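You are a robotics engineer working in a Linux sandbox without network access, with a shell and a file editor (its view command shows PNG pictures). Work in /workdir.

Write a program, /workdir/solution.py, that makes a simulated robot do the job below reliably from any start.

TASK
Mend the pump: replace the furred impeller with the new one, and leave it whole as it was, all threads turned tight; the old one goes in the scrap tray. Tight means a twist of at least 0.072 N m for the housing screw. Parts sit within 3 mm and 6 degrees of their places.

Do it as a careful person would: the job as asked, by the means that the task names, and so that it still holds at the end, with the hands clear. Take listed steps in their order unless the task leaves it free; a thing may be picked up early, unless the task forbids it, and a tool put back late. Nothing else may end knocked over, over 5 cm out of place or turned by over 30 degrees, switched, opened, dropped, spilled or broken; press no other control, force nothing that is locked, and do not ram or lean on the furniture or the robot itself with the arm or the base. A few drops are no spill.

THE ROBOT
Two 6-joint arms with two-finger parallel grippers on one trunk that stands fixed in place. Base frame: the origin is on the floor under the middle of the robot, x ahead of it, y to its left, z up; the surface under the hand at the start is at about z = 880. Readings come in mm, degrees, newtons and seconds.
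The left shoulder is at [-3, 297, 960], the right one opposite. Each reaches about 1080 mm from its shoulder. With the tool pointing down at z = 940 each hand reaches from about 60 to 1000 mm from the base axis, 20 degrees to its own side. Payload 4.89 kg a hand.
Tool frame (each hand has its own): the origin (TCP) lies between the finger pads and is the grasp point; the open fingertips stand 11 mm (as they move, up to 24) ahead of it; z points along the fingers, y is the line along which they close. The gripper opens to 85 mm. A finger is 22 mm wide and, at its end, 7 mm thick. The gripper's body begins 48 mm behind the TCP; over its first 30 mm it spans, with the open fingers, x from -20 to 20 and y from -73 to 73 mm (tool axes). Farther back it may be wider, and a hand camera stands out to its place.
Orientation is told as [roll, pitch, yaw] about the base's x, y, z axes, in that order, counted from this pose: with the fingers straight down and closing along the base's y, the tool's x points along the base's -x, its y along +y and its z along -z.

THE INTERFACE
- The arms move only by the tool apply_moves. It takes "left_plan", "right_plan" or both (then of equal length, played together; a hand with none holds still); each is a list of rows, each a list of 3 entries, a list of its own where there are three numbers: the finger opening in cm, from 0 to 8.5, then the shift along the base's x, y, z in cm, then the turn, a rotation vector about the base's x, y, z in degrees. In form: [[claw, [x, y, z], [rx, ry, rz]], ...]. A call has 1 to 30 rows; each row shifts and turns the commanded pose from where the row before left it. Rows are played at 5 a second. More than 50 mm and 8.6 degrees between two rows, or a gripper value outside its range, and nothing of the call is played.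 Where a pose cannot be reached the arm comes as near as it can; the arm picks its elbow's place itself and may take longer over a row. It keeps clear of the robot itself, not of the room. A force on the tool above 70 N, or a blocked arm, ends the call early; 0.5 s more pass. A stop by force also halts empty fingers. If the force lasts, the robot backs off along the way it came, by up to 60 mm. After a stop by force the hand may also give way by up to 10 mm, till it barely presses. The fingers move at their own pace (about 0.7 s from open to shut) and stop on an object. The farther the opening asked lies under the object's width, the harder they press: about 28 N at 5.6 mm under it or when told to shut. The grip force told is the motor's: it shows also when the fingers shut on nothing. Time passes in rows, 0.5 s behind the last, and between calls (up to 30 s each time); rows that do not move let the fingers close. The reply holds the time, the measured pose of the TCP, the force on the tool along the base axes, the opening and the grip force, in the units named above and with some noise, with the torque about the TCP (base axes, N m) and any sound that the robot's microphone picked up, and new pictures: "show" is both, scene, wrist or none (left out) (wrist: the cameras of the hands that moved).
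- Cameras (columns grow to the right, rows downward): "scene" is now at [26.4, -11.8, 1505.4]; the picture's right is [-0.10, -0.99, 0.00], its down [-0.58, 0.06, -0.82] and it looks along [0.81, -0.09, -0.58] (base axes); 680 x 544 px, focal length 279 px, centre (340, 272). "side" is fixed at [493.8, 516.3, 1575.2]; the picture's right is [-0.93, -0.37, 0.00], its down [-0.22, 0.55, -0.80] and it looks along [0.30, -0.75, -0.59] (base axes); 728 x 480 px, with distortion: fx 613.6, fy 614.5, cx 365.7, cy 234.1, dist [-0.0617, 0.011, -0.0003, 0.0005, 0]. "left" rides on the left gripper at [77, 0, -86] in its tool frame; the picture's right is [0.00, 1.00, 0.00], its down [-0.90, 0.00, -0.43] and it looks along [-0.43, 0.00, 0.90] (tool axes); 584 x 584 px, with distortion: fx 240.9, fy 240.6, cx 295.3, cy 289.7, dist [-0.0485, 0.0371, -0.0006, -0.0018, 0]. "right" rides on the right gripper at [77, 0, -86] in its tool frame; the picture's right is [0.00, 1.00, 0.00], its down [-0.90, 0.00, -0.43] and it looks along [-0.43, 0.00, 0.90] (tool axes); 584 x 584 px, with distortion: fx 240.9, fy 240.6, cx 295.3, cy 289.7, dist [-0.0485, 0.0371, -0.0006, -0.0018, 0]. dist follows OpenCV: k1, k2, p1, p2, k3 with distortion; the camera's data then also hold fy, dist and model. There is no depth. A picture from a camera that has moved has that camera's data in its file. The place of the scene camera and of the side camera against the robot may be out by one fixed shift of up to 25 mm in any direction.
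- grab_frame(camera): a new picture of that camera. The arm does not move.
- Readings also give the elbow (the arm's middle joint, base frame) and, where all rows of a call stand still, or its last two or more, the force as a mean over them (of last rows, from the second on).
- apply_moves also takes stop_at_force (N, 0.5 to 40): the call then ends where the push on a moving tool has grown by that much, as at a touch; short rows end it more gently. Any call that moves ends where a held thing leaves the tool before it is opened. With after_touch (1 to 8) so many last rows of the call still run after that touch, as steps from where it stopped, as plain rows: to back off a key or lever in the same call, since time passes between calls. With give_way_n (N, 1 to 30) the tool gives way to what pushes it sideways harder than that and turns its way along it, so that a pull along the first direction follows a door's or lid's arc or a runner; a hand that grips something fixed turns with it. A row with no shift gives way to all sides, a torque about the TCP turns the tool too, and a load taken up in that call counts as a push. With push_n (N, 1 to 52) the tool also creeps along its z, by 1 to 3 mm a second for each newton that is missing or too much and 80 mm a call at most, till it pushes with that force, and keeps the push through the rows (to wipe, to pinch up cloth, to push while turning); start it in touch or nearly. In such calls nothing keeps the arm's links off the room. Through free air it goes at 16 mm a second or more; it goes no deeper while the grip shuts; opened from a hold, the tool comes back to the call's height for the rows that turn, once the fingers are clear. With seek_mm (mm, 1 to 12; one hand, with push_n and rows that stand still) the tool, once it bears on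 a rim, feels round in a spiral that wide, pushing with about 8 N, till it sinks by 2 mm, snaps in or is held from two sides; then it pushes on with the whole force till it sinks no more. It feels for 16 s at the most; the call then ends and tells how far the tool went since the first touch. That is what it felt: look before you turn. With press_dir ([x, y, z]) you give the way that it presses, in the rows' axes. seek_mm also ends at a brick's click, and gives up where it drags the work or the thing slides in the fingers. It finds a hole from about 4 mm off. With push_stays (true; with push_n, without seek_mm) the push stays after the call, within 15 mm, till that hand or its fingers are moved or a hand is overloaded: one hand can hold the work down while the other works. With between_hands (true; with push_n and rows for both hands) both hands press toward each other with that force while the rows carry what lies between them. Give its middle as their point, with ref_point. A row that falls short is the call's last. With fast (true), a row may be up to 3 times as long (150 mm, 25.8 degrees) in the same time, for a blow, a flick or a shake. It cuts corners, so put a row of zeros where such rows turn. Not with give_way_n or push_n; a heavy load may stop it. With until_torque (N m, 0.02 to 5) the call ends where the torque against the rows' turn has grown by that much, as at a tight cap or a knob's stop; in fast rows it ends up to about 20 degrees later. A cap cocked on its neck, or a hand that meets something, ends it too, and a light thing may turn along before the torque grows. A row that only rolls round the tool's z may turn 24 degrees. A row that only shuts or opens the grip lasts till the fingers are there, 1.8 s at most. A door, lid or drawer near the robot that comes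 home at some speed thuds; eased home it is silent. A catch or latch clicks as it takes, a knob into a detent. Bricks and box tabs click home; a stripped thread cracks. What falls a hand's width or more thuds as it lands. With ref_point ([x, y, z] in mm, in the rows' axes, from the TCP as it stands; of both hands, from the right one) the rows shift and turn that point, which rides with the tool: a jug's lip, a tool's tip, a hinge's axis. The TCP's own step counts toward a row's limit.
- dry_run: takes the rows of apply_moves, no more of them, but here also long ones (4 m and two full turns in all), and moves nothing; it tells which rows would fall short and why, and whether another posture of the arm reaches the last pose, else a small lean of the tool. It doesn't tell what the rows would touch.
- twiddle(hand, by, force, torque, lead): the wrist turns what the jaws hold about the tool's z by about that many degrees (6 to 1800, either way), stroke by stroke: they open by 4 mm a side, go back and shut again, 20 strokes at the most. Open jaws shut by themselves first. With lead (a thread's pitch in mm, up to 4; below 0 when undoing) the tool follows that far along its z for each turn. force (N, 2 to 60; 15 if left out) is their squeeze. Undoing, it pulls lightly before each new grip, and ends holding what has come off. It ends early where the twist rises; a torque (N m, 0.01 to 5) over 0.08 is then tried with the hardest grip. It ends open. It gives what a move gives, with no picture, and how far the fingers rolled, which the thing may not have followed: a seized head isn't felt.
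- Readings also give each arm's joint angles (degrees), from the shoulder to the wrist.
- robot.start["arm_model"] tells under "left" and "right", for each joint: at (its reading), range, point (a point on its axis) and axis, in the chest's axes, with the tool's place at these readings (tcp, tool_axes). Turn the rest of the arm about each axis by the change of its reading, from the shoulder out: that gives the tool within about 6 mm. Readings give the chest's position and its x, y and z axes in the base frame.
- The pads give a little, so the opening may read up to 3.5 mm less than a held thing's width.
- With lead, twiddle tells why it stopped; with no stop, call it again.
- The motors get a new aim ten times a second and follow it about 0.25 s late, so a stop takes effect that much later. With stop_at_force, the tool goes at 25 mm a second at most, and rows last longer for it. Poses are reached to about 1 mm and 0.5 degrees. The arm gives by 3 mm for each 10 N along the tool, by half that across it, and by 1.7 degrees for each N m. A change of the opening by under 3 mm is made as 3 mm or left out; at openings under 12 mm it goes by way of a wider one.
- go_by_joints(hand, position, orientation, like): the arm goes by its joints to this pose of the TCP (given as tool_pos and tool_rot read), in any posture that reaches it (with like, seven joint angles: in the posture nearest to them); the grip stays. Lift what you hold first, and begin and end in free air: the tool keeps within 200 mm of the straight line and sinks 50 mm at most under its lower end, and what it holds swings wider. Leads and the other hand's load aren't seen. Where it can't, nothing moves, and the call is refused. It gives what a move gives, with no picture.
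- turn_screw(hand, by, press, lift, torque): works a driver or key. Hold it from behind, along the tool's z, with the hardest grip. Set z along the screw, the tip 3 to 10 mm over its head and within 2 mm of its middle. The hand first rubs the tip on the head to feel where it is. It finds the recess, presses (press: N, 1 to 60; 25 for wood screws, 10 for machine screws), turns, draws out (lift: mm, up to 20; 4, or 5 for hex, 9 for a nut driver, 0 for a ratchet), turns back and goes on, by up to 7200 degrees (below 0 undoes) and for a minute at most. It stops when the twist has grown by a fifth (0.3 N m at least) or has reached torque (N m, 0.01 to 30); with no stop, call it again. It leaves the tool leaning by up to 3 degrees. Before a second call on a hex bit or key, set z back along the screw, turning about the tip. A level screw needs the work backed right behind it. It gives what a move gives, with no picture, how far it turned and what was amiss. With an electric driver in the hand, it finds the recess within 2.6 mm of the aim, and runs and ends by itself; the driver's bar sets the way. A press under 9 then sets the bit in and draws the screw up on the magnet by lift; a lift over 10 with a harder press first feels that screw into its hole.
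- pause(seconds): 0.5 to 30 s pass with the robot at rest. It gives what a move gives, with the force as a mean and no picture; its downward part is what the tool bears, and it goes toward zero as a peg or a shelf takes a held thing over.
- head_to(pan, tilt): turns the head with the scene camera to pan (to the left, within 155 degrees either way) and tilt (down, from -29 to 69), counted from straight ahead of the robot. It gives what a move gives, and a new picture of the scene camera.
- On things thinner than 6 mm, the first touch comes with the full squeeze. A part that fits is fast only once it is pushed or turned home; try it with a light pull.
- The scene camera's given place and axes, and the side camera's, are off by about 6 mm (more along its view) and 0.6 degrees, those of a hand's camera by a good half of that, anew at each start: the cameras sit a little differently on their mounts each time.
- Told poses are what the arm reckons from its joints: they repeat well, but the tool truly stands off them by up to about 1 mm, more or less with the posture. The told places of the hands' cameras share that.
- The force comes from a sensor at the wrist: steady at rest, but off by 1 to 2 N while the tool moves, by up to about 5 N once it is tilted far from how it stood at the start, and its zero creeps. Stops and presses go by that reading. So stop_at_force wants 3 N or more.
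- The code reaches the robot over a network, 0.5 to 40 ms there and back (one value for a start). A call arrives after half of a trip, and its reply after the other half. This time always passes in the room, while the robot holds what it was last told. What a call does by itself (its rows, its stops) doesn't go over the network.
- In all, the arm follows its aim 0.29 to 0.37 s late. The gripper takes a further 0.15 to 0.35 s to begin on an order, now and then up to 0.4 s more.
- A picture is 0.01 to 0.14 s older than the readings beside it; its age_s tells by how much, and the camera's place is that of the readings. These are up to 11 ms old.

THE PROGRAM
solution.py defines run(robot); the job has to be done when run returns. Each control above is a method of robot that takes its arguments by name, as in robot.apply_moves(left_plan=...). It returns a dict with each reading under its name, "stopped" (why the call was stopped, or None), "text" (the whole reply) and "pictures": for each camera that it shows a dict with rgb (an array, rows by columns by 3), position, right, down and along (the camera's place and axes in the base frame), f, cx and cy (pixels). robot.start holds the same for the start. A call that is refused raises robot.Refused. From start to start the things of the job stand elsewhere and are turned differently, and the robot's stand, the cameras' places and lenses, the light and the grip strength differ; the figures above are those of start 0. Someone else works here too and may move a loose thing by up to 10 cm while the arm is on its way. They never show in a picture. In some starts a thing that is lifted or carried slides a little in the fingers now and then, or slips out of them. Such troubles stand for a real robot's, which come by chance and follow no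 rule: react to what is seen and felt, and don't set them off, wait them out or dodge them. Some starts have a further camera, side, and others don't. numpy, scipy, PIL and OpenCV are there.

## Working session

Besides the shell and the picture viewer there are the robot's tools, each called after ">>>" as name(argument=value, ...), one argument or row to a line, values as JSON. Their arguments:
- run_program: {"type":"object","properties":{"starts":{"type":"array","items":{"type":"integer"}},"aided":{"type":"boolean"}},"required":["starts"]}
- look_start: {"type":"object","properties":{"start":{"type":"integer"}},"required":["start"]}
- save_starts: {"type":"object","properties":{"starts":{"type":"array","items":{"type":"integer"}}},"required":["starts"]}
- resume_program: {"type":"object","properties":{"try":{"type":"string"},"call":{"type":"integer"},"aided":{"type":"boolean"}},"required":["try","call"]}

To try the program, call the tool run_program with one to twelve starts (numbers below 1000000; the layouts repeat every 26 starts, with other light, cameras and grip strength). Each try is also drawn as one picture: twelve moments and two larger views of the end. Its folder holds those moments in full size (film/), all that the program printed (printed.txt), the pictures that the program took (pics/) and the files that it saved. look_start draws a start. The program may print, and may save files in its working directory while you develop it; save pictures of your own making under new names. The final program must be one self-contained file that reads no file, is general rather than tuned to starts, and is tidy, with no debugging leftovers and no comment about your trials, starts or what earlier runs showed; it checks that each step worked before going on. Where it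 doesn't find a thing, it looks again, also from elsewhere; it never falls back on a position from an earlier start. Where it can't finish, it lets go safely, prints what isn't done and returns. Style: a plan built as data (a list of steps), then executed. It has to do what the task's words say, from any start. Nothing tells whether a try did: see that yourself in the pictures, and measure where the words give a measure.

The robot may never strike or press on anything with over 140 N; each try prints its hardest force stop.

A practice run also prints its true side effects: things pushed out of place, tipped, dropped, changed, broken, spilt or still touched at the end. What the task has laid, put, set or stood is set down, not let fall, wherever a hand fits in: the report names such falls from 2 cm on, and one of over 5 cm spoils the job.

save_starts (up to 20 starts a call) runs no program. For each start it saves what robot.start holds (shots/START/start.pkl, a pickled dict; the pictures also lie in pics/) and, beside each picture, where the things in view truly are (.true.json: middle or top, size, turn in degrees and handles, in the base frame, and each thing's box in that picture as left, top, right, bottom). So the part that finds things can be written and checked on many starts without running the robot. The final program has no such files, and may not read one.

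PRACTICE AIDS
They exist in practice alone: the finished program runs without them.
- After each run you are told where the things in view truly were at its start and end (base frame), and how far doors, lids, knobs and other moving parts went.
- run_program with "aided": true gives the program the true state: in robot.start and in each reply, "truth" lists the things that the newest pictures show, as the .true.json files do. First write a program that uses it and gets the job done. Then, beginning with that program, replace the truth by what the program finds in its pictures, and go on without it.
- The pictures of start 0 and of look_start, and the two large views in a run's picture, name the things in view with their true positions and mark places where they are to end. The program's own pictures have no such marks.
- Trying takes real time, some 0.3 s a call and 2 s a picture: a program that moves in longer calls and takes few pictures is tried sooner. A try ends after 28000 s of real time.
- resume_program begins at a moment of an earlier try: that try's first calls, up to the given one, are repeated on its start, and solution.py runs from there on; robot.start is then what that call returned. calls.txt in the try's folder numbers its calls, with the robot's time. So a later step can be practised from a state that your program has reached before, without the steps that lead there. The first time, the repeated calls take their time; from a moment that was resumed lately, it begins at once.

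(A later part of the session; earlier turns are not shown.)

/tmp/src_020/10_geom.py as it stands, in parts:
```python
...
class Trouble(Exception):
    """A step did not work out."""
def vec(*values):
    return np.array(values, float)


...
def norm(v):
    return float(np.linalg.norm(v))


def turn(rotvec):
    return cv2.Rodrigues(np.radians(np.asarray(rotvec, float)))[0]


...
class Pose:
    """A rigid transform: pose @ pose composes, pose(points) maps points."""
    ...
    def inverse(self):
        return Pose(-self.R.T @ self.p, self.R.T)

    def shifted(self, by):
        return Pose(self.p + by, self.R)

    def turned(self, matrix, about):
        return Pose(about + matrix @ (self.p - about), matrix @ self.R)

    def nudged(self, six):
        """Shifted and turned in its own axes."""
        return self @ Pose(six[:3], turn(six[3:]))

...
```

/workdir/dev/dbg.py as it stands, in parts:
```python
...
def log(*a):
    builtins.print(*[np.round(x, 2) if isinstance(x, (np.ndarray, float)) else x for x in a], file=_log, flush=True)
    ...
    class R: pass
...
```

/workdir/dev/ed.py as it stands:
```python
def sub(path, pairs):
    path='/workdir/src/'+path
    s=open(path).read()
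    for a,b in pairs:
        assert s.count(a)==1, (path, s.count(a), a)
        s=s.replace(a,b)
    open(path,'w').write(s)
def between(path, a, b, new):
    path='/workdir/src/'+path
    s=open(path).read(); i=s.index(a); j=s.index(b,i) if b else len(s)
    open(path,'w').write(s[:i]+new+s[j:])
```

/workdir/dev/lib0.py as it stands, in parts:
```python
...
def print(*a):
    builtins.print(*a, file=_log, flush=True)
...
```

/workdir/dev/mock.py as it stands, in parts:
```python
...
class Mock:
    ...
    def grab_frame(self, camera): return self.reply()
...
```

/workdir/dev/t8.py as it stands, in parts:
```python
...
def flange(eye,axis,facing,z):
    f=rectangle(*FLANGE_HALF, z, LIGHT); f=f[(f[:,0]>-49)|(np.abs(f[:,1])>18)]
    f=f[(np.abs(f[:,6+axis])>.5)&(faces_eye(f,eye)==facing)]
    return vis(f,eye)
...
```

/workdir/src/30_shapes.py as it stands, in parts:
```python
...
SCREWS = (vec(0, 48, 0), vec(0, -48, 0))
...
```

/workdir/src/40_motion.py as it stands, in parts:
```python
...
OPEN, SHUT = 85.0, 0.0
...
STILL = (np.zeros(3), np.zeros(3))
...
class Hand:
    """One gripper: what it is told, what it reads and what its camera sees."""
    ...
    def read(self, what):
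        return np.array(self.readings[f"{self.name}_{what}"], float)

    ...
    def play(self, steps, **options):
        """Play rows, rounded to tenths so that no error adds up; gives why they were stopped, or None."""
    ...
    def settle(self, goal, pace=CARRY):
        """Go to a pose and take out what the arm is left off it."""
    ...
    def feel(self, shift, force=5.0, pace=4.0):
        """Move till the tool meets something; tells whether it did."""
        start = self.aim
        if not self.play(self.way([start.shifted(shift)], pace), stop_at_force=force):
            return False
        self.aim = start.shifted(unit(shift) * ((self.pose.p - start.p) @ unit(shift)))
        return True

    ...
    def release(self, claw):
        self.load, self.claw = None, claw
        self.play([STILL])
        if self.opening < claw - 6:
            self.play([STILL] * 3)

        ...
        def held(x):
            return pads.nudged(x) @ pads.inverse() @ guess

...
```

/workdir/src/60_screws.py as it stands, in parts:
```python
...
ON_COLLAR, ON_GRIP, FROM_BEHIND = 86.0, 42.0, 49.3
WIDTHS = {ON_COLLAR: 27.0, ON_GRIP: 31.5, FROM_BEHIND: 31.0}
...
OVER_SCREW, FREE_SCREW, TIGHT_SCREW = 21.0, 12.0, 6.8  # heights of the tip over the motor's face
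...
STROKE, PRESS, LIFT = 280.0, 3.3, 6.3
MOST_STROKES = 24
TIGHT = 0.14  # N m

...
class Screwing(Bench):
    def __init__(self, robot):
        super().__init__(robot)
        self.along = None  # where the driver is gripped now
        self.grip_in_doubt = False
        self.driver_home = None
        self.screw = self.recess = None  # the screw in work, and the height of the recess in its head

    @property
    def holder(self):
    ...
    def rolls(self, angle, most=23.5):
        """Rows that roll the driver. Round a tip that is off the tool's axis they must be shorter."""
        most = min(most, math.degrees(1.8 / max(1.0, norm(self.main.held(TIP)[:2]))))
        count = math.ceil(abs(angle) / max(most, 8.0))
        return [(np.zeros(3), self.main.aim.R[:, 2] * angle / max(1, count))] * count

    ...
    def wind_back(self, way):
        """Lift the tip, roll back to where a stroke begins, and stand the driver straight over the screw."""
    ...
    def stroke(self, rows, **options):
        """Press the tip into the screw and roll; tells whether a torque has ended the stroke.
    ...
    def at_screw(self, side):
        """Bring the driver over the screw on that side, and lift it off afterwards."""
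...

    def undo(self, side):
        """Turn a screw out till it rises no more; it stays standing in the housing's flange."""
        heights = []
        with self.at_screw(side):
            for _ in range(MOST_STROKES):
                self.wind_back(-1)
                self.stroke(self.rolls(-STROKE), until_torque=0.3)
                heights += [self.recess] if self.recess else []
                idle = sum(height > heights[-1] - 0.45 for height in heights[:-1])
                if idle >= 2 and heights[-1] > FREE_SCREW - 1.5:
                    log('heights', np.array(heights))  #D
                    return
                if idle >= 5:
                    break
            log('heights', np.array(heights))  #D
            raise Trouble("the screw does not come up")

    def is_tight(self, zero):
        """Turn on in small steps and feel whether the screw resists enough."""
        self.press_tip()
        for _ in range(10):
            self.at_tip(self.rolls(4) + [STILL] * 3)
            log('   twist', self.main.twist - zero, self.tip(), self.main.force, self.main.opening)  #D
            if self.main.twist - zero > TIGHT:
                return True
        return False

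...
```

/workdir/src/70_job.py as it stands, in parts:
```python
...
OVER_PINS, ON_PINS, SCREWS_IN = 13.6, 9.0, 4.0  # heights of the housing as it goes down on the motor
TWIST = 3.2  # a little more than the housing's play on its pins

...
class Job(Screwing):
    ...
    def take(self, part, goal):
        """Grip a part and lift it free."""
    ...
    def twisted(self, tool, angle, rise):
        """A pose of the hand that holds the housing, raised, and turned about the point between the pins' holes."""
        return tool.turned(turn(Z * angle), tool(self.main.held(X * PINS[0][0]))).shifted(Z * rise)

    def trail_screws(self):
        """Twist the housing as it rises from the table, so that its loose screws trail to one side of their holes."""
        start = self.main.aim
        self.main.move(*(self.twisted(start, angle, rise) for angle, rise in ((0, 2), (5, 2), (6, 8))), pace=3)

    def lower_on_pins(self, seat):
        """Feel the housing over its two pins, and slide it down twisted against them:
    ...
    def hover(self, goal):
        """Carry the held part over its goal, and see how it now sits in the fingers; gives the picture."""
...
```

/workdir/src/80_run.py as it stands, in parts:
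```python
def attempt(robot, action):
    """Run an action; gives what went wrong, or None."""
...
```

```bash
cd /workdir && cut -c1-220 runs/031_start16/log.txt | grep -v "pic " | tail -8; echo; cut -c1-200 runs/030_start16/log.txt | grep -v "pic " | tail -32; for r in 023 024 025 026 027 028 029; do echo "== $r"; grep -v "pic " runs/${r}_start*/log.txt | tail -7 | cut -c1-200; done
```

```text
pre z 6.8 F [ 0.1 -0.4 -1.2] [([796.0, 78.0, 962.0], 1), ([795.0, -19.0, 962.0], 1)]
TRIAL 28 (1, 0) [-0.  -1.7] [-0.5 -0.3  6.8] [ 0.1 -0.4 -1.2] [-1.1  0.2  3.3] 
pre z 7.1 F [ 0.9  0.7 -0.2] [([796.0, 77.0, 962.0], 1), ([795.0, -19.0, 962.0], 1)]
TRIAL 29 (1, 0) [1.2 1.2] [-0.3  0.1  7.1] [ 0.9  0.7 -0.2] [-1.  -0.1  3.3] 
pre z 6.1 F [-2.2 -0.4  0.1] [([796.0, 77.0, 962.0], 0), ([795.0, -19.0, 962.0], 0)]
TRIAL 30 (1, 0) [-1.7  0. ] [-0.8  0.2  6.1] [-2.2 -0.4  0.1] [0.  0.1 3.4] 
pre z 6.4 F [ 1.  -0.2  0.6] [([796.0, 78.0, 962.0], 1), ([795.0, -19.0, 962.0], 0)]
TRIAL 31 (1, 0) [ 1.2 -1.2] [-0.3 -0.   6.4] [ 1.  -0.2  0.6] [-1.3 -0.4  4.3] 

start t 572.5 left [793.9, 31.1, 1102.6] [-0.3, -4.9, -27.9] F [-0.1, -0.3, -0.3] T [0.08, 0.02, 0.03] op 31.7 21.2 J 27.6 -9.6 
   STOP left 587.1 stopped in row 24 (left hand): the force on the tool changed by as much as was asked; the commanded pose now lies on the row's line, as far along as t
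first z -0.2 F [-0.7  0.1  0.8] [([796.0, 78.0, 962.0], 0), ([795.0, -18.0, 962.0], 0)]
dx 0.0 [0.4 0.2] z 2.6 F [-0.2 -0.4 -0.8] [([796.0, 78.0, 962.0], 0), ([795.0, -18.0, 962.0], 0)]
dx 0.8 [0.4 0.2] z 2.6 F [-0.1 -0.4 -0.8] [([796.0, 78.0, 962.0], 0), ([795.0, -18.0, 962.0], 0)]
dx 1.6 [1.4 0.1] z 2.2 F [-1.7 -0.4 -1. ] [([796.0, 78.0, 962.0], 0), ([795.0, -18.0, 962.0], 0)]
dx 2.4 [1.8 0.1] z 2.8 F [-2.4 -1.1 -0.7] [([796.0, 78.0, 962.0], 0), ([795.0, -18.0, 962.0], 0)]
dx 0.0 [0.3 0.3] z 2.9 F [ 0.3 -0.7 -0.3] [([796.0, 78.0, 962.0], 0), ([795.0, -18.0, 962.0], 0)]
dx -0.8 [-0.2  0.3] z 2.4 F [ 1.4 -0.7 -0.5] [([796.0, 78.0, 962.0], 0), ([795.0, -18.0, 962.0], 0)]
dx -1.6 [-0.9  0.3] z 2.9 F [ 1.2 -0.4 -0.2] [([796.0, 78.0, 962.0], 0), ([795.0, -18.0, 962.0], 0)]
dx -2.4 [-1.4  0.4] z 2.5 F [ 1.7  0.2 -0.6] [([796.0, 78.0, 962.0], 0), ([795.0, -18.0, 962.0], 0)]
dx 0.0 [0.2 0.2] z 3.0 F [-0.9 -0.1  0.3] [([796.0, 78.0, 962.0], 0), ([795.0, -18.0, 962.0], 0)]
lifted z 9.2 F [ 0.1  0.2 -0.6] [([795.0, 77.0, 966.0], 0), ([795.0, -19.0, 966.0], 0)]
over table z -55.0 F [-0.2  0.3 -0.6] [([657.0, 78.0, 901.0], 0), ([657.0, -19.0, 902.0], 0)]
table dx 0.0 [0.6 0. ] z -71.9 F [ 0.   0.  -0.1] [([658.0, 78.0, 888.0], 0), ([657.0, -19.0, 888.0], 0)]
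table dx 1.0 [ 1.6 -0.2] z -72.3 F [-0.4 -0.3  0.3] [([658.0, 78.0, 888.0], 0), ([658.0, -19.0, 888.0], 0)]
table dx 2.0 [ 1.6 -0.2] z -72.3 F [-0.3  0.   0.3] [([658.0, 78.0, 888.0], 0), ([658.0, -19.0, 888.0], 0)]
table dx 3.0 [ 3.4 -0.1] z -71.9 F [-0.1  0.  -0.2] [([660.0, 78.0, 888.0], 0), ([660.0, -19.0, 888.0], 0)]
table dx 5.0 [ 5.2 -0.1] z -72.3 F [-0.4 -0.5 -0.8] [([662.0, 78.0, 888.0], 0), ([662.0, -19.0, 888.0], 0)]
table dx 4.0 [ 4.4 -0.4] z -72.4 F [-0.5  0.  -0.8] [([662.0, 78.0, 888.0], 0), ([662.0, -19.0, 888.0], 0)]
table dx 3.0 [ 3.4 -0.1] z -71.7 F [-0.2  0.2 -0.7] [([662.0, 78.0, 888.0], 0), ([662.0, -19.0, 888.0], 0)]
table dx 2.0 [ 2.5 -0.3] z -71.9 F [-0.1 -0.4 -0.4] [([661.0, 78.0, 888.0], 0), ([661.0, -19.0, 888.0], 0)]
table dx 0.0 [ 0.3 -0.2] z -72.5 F [-0.3  0.2 -0.3] [([659.0, 78.0, 888.0], 0), ([659.0, -19.0, 888.0], 0)]
== 023
down 6 [-0.5 -0.2  0. ] z 11.6 F [-0.6 -0.3  0.6] [([794.0, -19.0, 968.0], 1)]
up   z 20.0 F [-0.1  0.3 -0.3] [([795.0, -18.0, 976.0], 0)]
   STOP left 625.9 stopped in row 6 (left hand): the force on the tool changed by as much as was asked; the commanded pose now lies on the row's line, as far along as th
down 7 [-0.2  0.8  0.6] z 10.3 F [-0.8 -0.2 -0.7] [([795.0, -18.0, 967.0], 0)]
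up   z 19.7 F [-1.1  0.3 -0.4] [([792.0, -21.0, 977.0], 0)]
   STOP left 632.4 stopped in row 5 (left hand): the force on the tool changed by as much as was asked; the commanded pose now lies on the row's line, as far along as th
down 8 [-1.6 -1.1 -0.1] z 12.1 F [-0.7  0.   0.8] [([792.0, -21.0, 969.0], 0)]
== 024
start t 572.5 left [793.9, 31.1, 1102.6] [-0.3, -4.9, -27.9] F [-0.1, -0.3, -0.3] T [0.08, 0.02, 0.03] op 31.7 21.2 J 27.6 -9.6 
up   z 19.9 F [-0.4  0.1 -0.4] [([796.0, 78.0, 977.0], 0), ([795.0, -19.0, 977.0], 0)]
   STOP left 584.4 stopped in row 11 (left hand): the force on the tool changed by as much as was asked; the commanded pose now lies on the row's line, as far along as t
first z -0.1 F [-0.7 -0.1  1.3] [([795.0, 77.0, 962.0], 0), ([795.0, -19.0, 962.0], 0)]
   STOP left 588.5 stopped in row 6 (left hand): the force on the tool changed by as much as was asked; the commanded pose now lies on the row's line, as far along as th
down 0 [ 0.   1.  -0.5] [-0.1 -0.6 -0.6] z 0.3 F [0.2 0.4 1.6] [([794.0, 77.0, 963.0], 36), ([790.0, -14.0, 964.0], 82)]
== 025
step 4 z 10.2 F [-4.1  0.2  9.8] [([799.0, 82.0, 968.0], 2), ([798.0, -16.0, 968.0], 2)]
step 5 z 10.1 F [-4.6  0.4 11.2] [([799.0, 82.0, 968.0], 2), ([798.0, -16.0, 968.0], 2)]
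step 6 z 9.9 F [-5.   0.5 12.7] [([800.0, 82.0, 967.0], 3), ([798.0, -16.0, 967.0], 3)]
step 7 z 9.5 F [-5.6  0.8 14.3] [([800.0, 82.0, 967.0], 3), ([799.0, -16.0, 967.0], 3)]
step 8 z 8.8 F [-6.1  0.5 15.5] [([800.0, 82.0, 967.0], 4), ([799.0, -16.0, 967.0], 4)]
step 9 z 8.6 F [-6.8 -1.2 16.6] [([800.0, 82.0, 967.0], 5), ([799.0, -16.0, 966.0], 5)]
step 10 z 7.9 F [-7.6  0.6 18. ] [([800.0, 82.0, 966.0], 5), ([799.0, -16.0, 966.0], 5)]
== 026
step 4 z 5.3 F [ 0.   0.4 -0.4] [([795.0, 78.0, 962.0], 0), ([795.0, -18.0, 962.0], 0)]
step 5 z 5.1 F [0.1 0.3 0. ] [([795.0, 78.0, 962.0], 0), ([795.0, -18.0, 962.0], 0)]
step 6 z 3.6 F [-0.7  0.3 -0.4] [([795.0, 78.0, 962.0], 0), ([795.0, -18.0, 962.0], 0)]
step 7 z 2.5 F [-0.9  0.2 -0.6] [([795.0, 78.0, 962.0], 0), ([795.0, -18.0, 962.0], 0)]
step 8 z 2.2 F [-0.6  0.4 -0.5] [([795.0, 78.0, 962.0], 0), ([795.0, -18.0, 962.0], 0)]
step 9 z 0.9 F [0.2 0.6 0.7] [([795.0, 78.0, 962.0], 0), ([795.0, -18.0, 962.0], 0)]
step 10 z 0.7 F [ 0.5 -0.3  3.4] [([795.0, 78.0, 962.0], 0), ([795.0, -18.0, 962.0], 0)]
== 027
   STOP left 633.0 stopped in row 10 (left hand): the force on the tool changed by as much as was asked; the commanded pose now lies on the row's line, as far along as t
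down 8 [-0.5  1.1 -0.1] [ 0.8 -1.3 -0.6] [[795.0, 78.0, 965.0], [795.0, -18.0, 967.0]] z 2.6 F [ 1.1 -0.9  0.6] [([795.0, 78.0, 962.0], 0), ([795.0, -18.0, 962.0], 0)]
   STOP left 637.2 stopped in row 5 (left hand): the force on the tool changed by as much as was asked; the commanded pose now lies on the row's line, as far along as th
down 9 [ 0.5 -1.  -0.7] [-0.8  3.3  0. ] [[795.0, 77.0, 965.0], [795.0, -19.0, 965.0]] z 5.2 F [-0.2  0.6 -1.6] [([795.0, 78.0, 962.0], 0), ([795.0, -18.0, 962.0], 0)]
   STOP left 641.4 stopped in row 6 (left hand): the force on the tool changed by as much as was asked; the commanded pose now lies on the row's line, as far along as th
down 10 [-0.8  1.   0.3] [ 0.1 -1.8  0. ] [[794.0, 78.0, 965.0], [795.0, -18.0, 966.0]] z 6.3 F [ 0.2 -0.1  1.6] [([801.0, 81.0, 964.0], 8), ([795.0, -18.0, 962.0], 0)]
bad z 6.3 F [ 0.2 -0.1  1.6] [([801.0, 81.0, 964.0], 9), ([795.0, -18.0, 962.0], 0)]
== 028
first z -0.2 F [-0.7  0.1  0.8] [([796.0, 78.0, 962.0], 0), ([795.0, -18.0, 962.0], 0)]
lifted z 9.1 F [ 1.   0.5 -0.8] [([795.0, 77.0, 967.0], 1), ([795.0, -19.0, 966.0], 1)]
step 0 [0.2 0.7] z 9.1 F [-0.7 -2.8 -0.2] [([796.0, 78.0, 966.0], 1), ([795.0, -18.0, 966.0], 1)]
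step 1 [0.1 1. ] z 9.0 F [-0.9 -2.4  0.1] [([796.0, 78.0, 966.0], 1), ([795.0, -18.0, 966.0], 1)]
step 2 [0.1 1. ] z 7.8 F [ 0.3 -0.1 -0.9] [([796.0, 78.0, 964.0], 0), ([795.0, -18.0, 965.0], 0)]
step 3 [0.1 1. ] z 7.8 F [ 0.3  0.1 -0.8] [([796.0, 78.0, 964.0], 0), ([795.0, -18.0, 965.0], 0)]
step 4 [0.3 0.8] z 6.3 F [ 0.  -0.4 -0.4] [([795.0, 77.0, 963.0], 0), ([796.0, -13.0, 964.0], 8)]
== 029
start t 572.5 left [793.9, 31.1, 1102.6] [-0.3, -4.9, -27.9] F [-0.1, -0.3, -0.3] T [0.08, 0.02, 0.03] op 31.7 21.2 J 27.6 -9.6 
   STOP left 583.2 stopped in row 17 (left hand): the force on the tool changed by as much as was asked; the commanded pose now lies on the row's line, as far along as t
first z 4.4 F [ 0.2 -0.3 -1.4] [([795.0, 77.0, 962.0], 0), ([795.0, -19.0, 962.0], 0)]
```

```bash
cd /workdir && cat > dev/t32.py <<'E'
import re,glob,sys
for f in sorted(glob.glob('/workdir/runs/03[56]_start*/log.txt')):
    L=open(f).read().split('\n'); out=[]; n=0; hs=[]; seen=[]
    for i,l in enumerate(L):
        if l.startswith('STEP take off'): break
        if l.startswith('TROUBLE'): out.append('TR')
        if l.startswith('  stroke'):
            n+=1; hs.append(float(re.findall(r'[-\d.]+',l)[3]))
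        if l.startswith('heights'):
            ts=[re.findall(r'[-\d.]+',x) for x in L[i+1:i+5] if 'T housing screw' in x]
            ts=[t for t in ts if float(t[2])>958 and not any(abs(float(t[1])-y)<5 for y in seen)]
            for t in ts:
                seen.append(float(t[1])); yaw=float(t[3])
                out.append(f'n={n} yaw={yaw:.0f} res={(yaw+90-270*n+180)%360-180:.0f} h0={hs[0]:.1f} h7-9={hs[7]-hs[0]:.1f},{hs[8]-hs[0]:.1f}' if len(hs)>8 else f'n={n}')
            n=0; hs=[]
    print(f[-20:-8], ' | '.join(out))
E
python3 dev/t32.py
```

```text
035_start100 n=10 yaw=40 res=-50 h0=8.2 h7-9=3.9,3.9 | n=10 yaw=46 res=-44 h0=7.9 h7-9=4.3,4.2
035_start101 n=10 yaw=79 res=-11 h0=7.8 h7-9=4.1,4.3 | n=10 yaw=73 res=-17 h0=7.8 h7-9=4.2,4.3
035_start102 n=10 yaw=74 res=-16 h0=7.7 h7-9=4.0,4.2 | n=9 yaw=158 res=-22 h0=7.5 h7-9=4.2,4.0
035_start103 n=10 yaw=40 res=-50 h0=7.4 h7-9=4.1,4.4 | n=10 yaw=53 res=-37 h0=7.3 h7-9=4.2,4.6
035_start104 n=10 yaw=-105 res=165 h0=7.2 h7-9=3.6,3.8 | TR
035_start105 n=10 yaw=38 res=-52 h0=7.4 h7-9=3.9,4.1 | n=10 yaw=44 res=-46 h0=7.2 h7-9=4.3,4.1
035_start106 n=10 yaw=76 res=-14 h0=7.7 h7-9=4.0,4.2
035_start107 n=10 yaw=40 res=-50 h0=7.4 h7-9=3.9,4.2 | n=10 yaw=45 res=-45 h0=7.3 h7-9=4.0,4.2
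035_start108 n=10 yaw=74 res=-16 h0=7.8 h7-9=3.9,4.2 | n=10 yaw=68 res=-22 h0=7.4 h7-9=4.4,4.4
035_start109 n=10 yaw=38 res=-52 h0=7.3 h7-9=4.0,4.3 | n=10 yaw=44 res=-46 h0=7.1 h7-9=4.1,4.2
035_start110 n=9 yaw=168 res=-12 h0=7.5 h7-9=4.2,4.1 | n=10 yaw=79 res=-11 h0=7.2 h7-9=4.3,4.4
035_start111 n=10 yaw=39 res=-51 h0=8.1 h7-9=4.0,4.0 | n=10 yaw=47 res=-43 h0=7.7 h7-9=4.3,4.3
036_start112 n=10 yaw=79 res=-11 h0=7.1 h7-9=4.3,4.5 | n=10 yaw=72 res=-18 h0=7.1 h7-9=4.0,4.2
036_start113 n=10 yaw=83 res=-7 h0=8.1 h7-9=3.9,3.8 | n=10 yaw=75 res=-15 h0=7.7 h7-9=4.2,4.4
036_start114 n=10 yaw=47 res=-43 h0=7.5 h7-9=4.0,4.3 | n=10 yaw=44 res=-46 h0=7.3 h7-9=4.0,4.2
036_start115 n=10 yaw=67 res=-23 h0=7.4 h7-9=4.1,4.2 | n=9 yaw=153 res=-27 h0=7.4 h7-9=3.9,3.8
036_start116 n=10 yaw=68 res=-22 h0=7.3 h7-9=4.3,4.1 | n=10 yaw=69 res=-21 h0=7.3 h7-9=3.9,4.3
036_start117 n=10 yaw=81 res=-9 h0=7.7 h7-9=3.9,4.0
036_start118 n=10 yaw=38 res=-52 h0=7.2 h7-9=4.2,4.4 | n=10 yaw=43 res=-47 h0=6.9 h7-9=4.3,4.3
036_start119 n=10 yaw=77 res=-13 h0=7.6 h7-9=3.9,3.9 | n=10 yaw=79 res=-11 h0=7.4 h7-9=4.0,4.2
036_start120 n=10 yaw=38 res=-52 h0=7.5 h7-9=4.1,4.1 | n=10 yaw=109 res=19 h0=7.3 h7-9=4.1,4.3
036_start121 n=10 yaw=74 res=-16 h0=8.1 h7-9=3.8,3.9 | n=10 yaw=69 res=-21 h0=7.6 h7-9=4.1,4.5
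036_start122 n=10 yaw=40 res=-50 h0=7.1 h7-9=4.2,4.4 | n=10 yaw=44 res=-46 h0=7.0 h7-9=4.2,4.3
036_start123 n=10 yaw=82 res=-8 h0=8.0 h7-9=3.7,3.9 | n=10 yaw=145 res=55 h0=7.4 h7-9=4.0,4.2
```

```bash
cd /workdir && python3 - <<'E'
import sys; sys.path.insert(0,'dev')
from ed import *
between('60_screws.py','    def undo(self, side):','    def is_tight(self, zero):','''    def undo(self, side):
        """Turn a screw out of its thread; it stays standing in the housing's flange."""
        with self.at_screw(side):
            for _ in range(MOST_STROKES):
                self.wind_back(-1)
                if not self.stroke(self.rolls(-STROKE), until_torque=0.3) and self.recess:
                    self.strokes_to_go[side] -= 1
                    if self.strokes_to_go[side] <= 0 and self.recess > FREE_SCREW - 1.5:
                        return
            raise Trouble("the screw does not come up")

''')
sub('60_screws.py',[("MOST_STROKES = 24\n","THREAD_STROKES, MOST_STROKES = 9, 24  # a stroke takes a screw three quarters round\n"),
("        self.screw = self.recess = None  # the screw in work, and the height of the recess in its head\n",
 "        self.screw = self.recess = None  # the screw in work, and the height of the recess in its head\n        self.strokes_to_go = dict.fromkeys((1, -1), THREAD_STROKES)  # till the screw on each side is out\n")])
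sub('70_job.py',[("TWIST = 3.2  # a little more than the housing's play on its pins","TWIST = -3.2  # a little more than the housing's play on its pins"),
("((0, 2), (5, 2), (6, 8))","((0, 2), (-5, 2), (-6, 8))")])
E
grep -n "def undo" -A14 src/60_screws.py
cat > dev/e_cycle.txt <<'E'
_plan = Job.plan; _grip = Hand.grip; _scanned = []
def grip(h, width):
    if width == WIDTHS[FROM_BEHIND] and not _scanned and h.aim.p[0] < 740:
        _scanned.append(1); start = h.aim; out = []
        for roll in list(range(-90, 91, 15)) + [0]:
            h.move(start.turned(turn(start.R[:, 2] * roll), start.p), claw=50, rest=1)
            h.claw = SHUT; h.play([STILL]); h.play([STILL]); out.append(h.opening); h.release(50)
        log('SCAN', out)
    _grip(h, width)
def screws(job):
    o = job.robot.grab_frame(camera='scene')
    s = [(t['centre'], t['tilt'], t['yaw']) for t in o.get('truth') or [] if t['name'] == 'housing screw']
    return s, [(t['centre'][:2], t['yaw']) for t in o['truth'] if t['name'] in ('pump motor', 'pump housing')]
def lost(job, s):
    return any(min(norm(vec(*c[:2]) - job.pump(q)[:2]) for q in SCREWS) > 3.2 or t > 6 for c, t, _ in s)
def cycles(job):
    h, part = job.main, job.housing
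    rng = np.random.default_rng(int(job.readings['t'] * 10))
    job.take(part, job.pump); table = part.pose @ h.held.inverse()
    job.hover(job.pump)
    move = h.move
    def split(*goals, **kw):
        if kw.get('pace') == 1.7:
            move(goals[0], pace=1.7); split.seen = screws(job); move(goals[1], pace=1.7)
        else: move(*goals, **kw)
    h.move = split
    for k in range(22):
        e = rng.normal(size=3).clip(-1.6, 1.6) * (0.0, 0.45)[k % 2]
        seat = job.pump.nudged(vec(e[0], e[1], 0, 0, 0, e[2])) @ h.held.inverse()
        h.settle(seat.shifted(Z * 62), pace=20); h.move(seat.shifted(Z * 20), pace=10)
        split.seen = None
        trouble = attempt(job.robot, lambda: job.lower_on_pins(seat))
        s, m = screws(job)
        ok = len(s) == 2 and all(c[2] == 962 and t < 3 for c, t, _ in s + (split.seen[0] if split.seen else []))
        log('TRIAL', k, e, 'ok' if ok else (split.seen, s, m), trouble or '', [y for _, _, y in s], h.force)
        if lost(job, s): log('LOST'); break
        low = h.aim
        if h.feel(Z * 14, 4.5, 1.5):
            log('CAUGHT', screws(job), h.force)
            h.move(low, job.twisted(low, 4, 0), pace=2)
            if h.feel(Z * 14, 4.5, 1.5): log('STILL CAUGHT', screws(job), h.force); break
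        s, m = screws(job)
        if lost(job, s): log('LOST on lifting', s, m); break
        h.move(seat.shifted(Z * 65), pace=10)
        h.move(Pose((*table.p[:2], h.aim.p[2]), table.R), table.shifted(Z * 10), pace=20)
        h.move(table, pace=2.5, rest=1)
        job.trail_screws()
        h.move(Pose((*table.p[:2], seat.p[2] + 65), table.R), pace=20)
        if k % 4 == 3: job.hover(job.pump)
def plan(job):
    return _plan(job)[:7] + [('cycles', lambda: cycles(job))]
Hand.grip = grip
Job.plan = plan
ATTEMPTS = 3
E
dev/mk.sh < dev/e_cycle.txt; python3 dev/mock.py "[0]" | cut -c1-100
```

```text
331:    def undo(self, side):
332-        """Turn a screw out of its thread; it stays standing in the housing's flange."""
333-        with self.at_screw(side):
334-            for _ in range(MOST_STROKES):
335-                self.wind_back(-1)
336-                if not self.stroke(self.rolls(-STROKE), until_torque=0.3) and self.recess:
337-                    self.strokes_to_go[side] -= 1
338-                    if self.strokes_to_go[side] <= 0 and self.recess > FREE_SCREW - 1.5:
339-                        return
340-            raise Trouble("the screw does not come up")
341-
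342-    def is_tight(self, zero):
343-        """Turn on in small steps and feel whether the screw resists enough."""
344-        self.press_tip()
345-        for _ in range(10):
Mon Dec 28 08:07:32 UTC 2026
start 0
Done: the pump has its new impeller and both screws are tight.
   t 709 calls 337 pics 91 [6.8, 6.8] {'housing': [795.0, -120.0, 956.0], 'strainer': [795.0, -120.0
```

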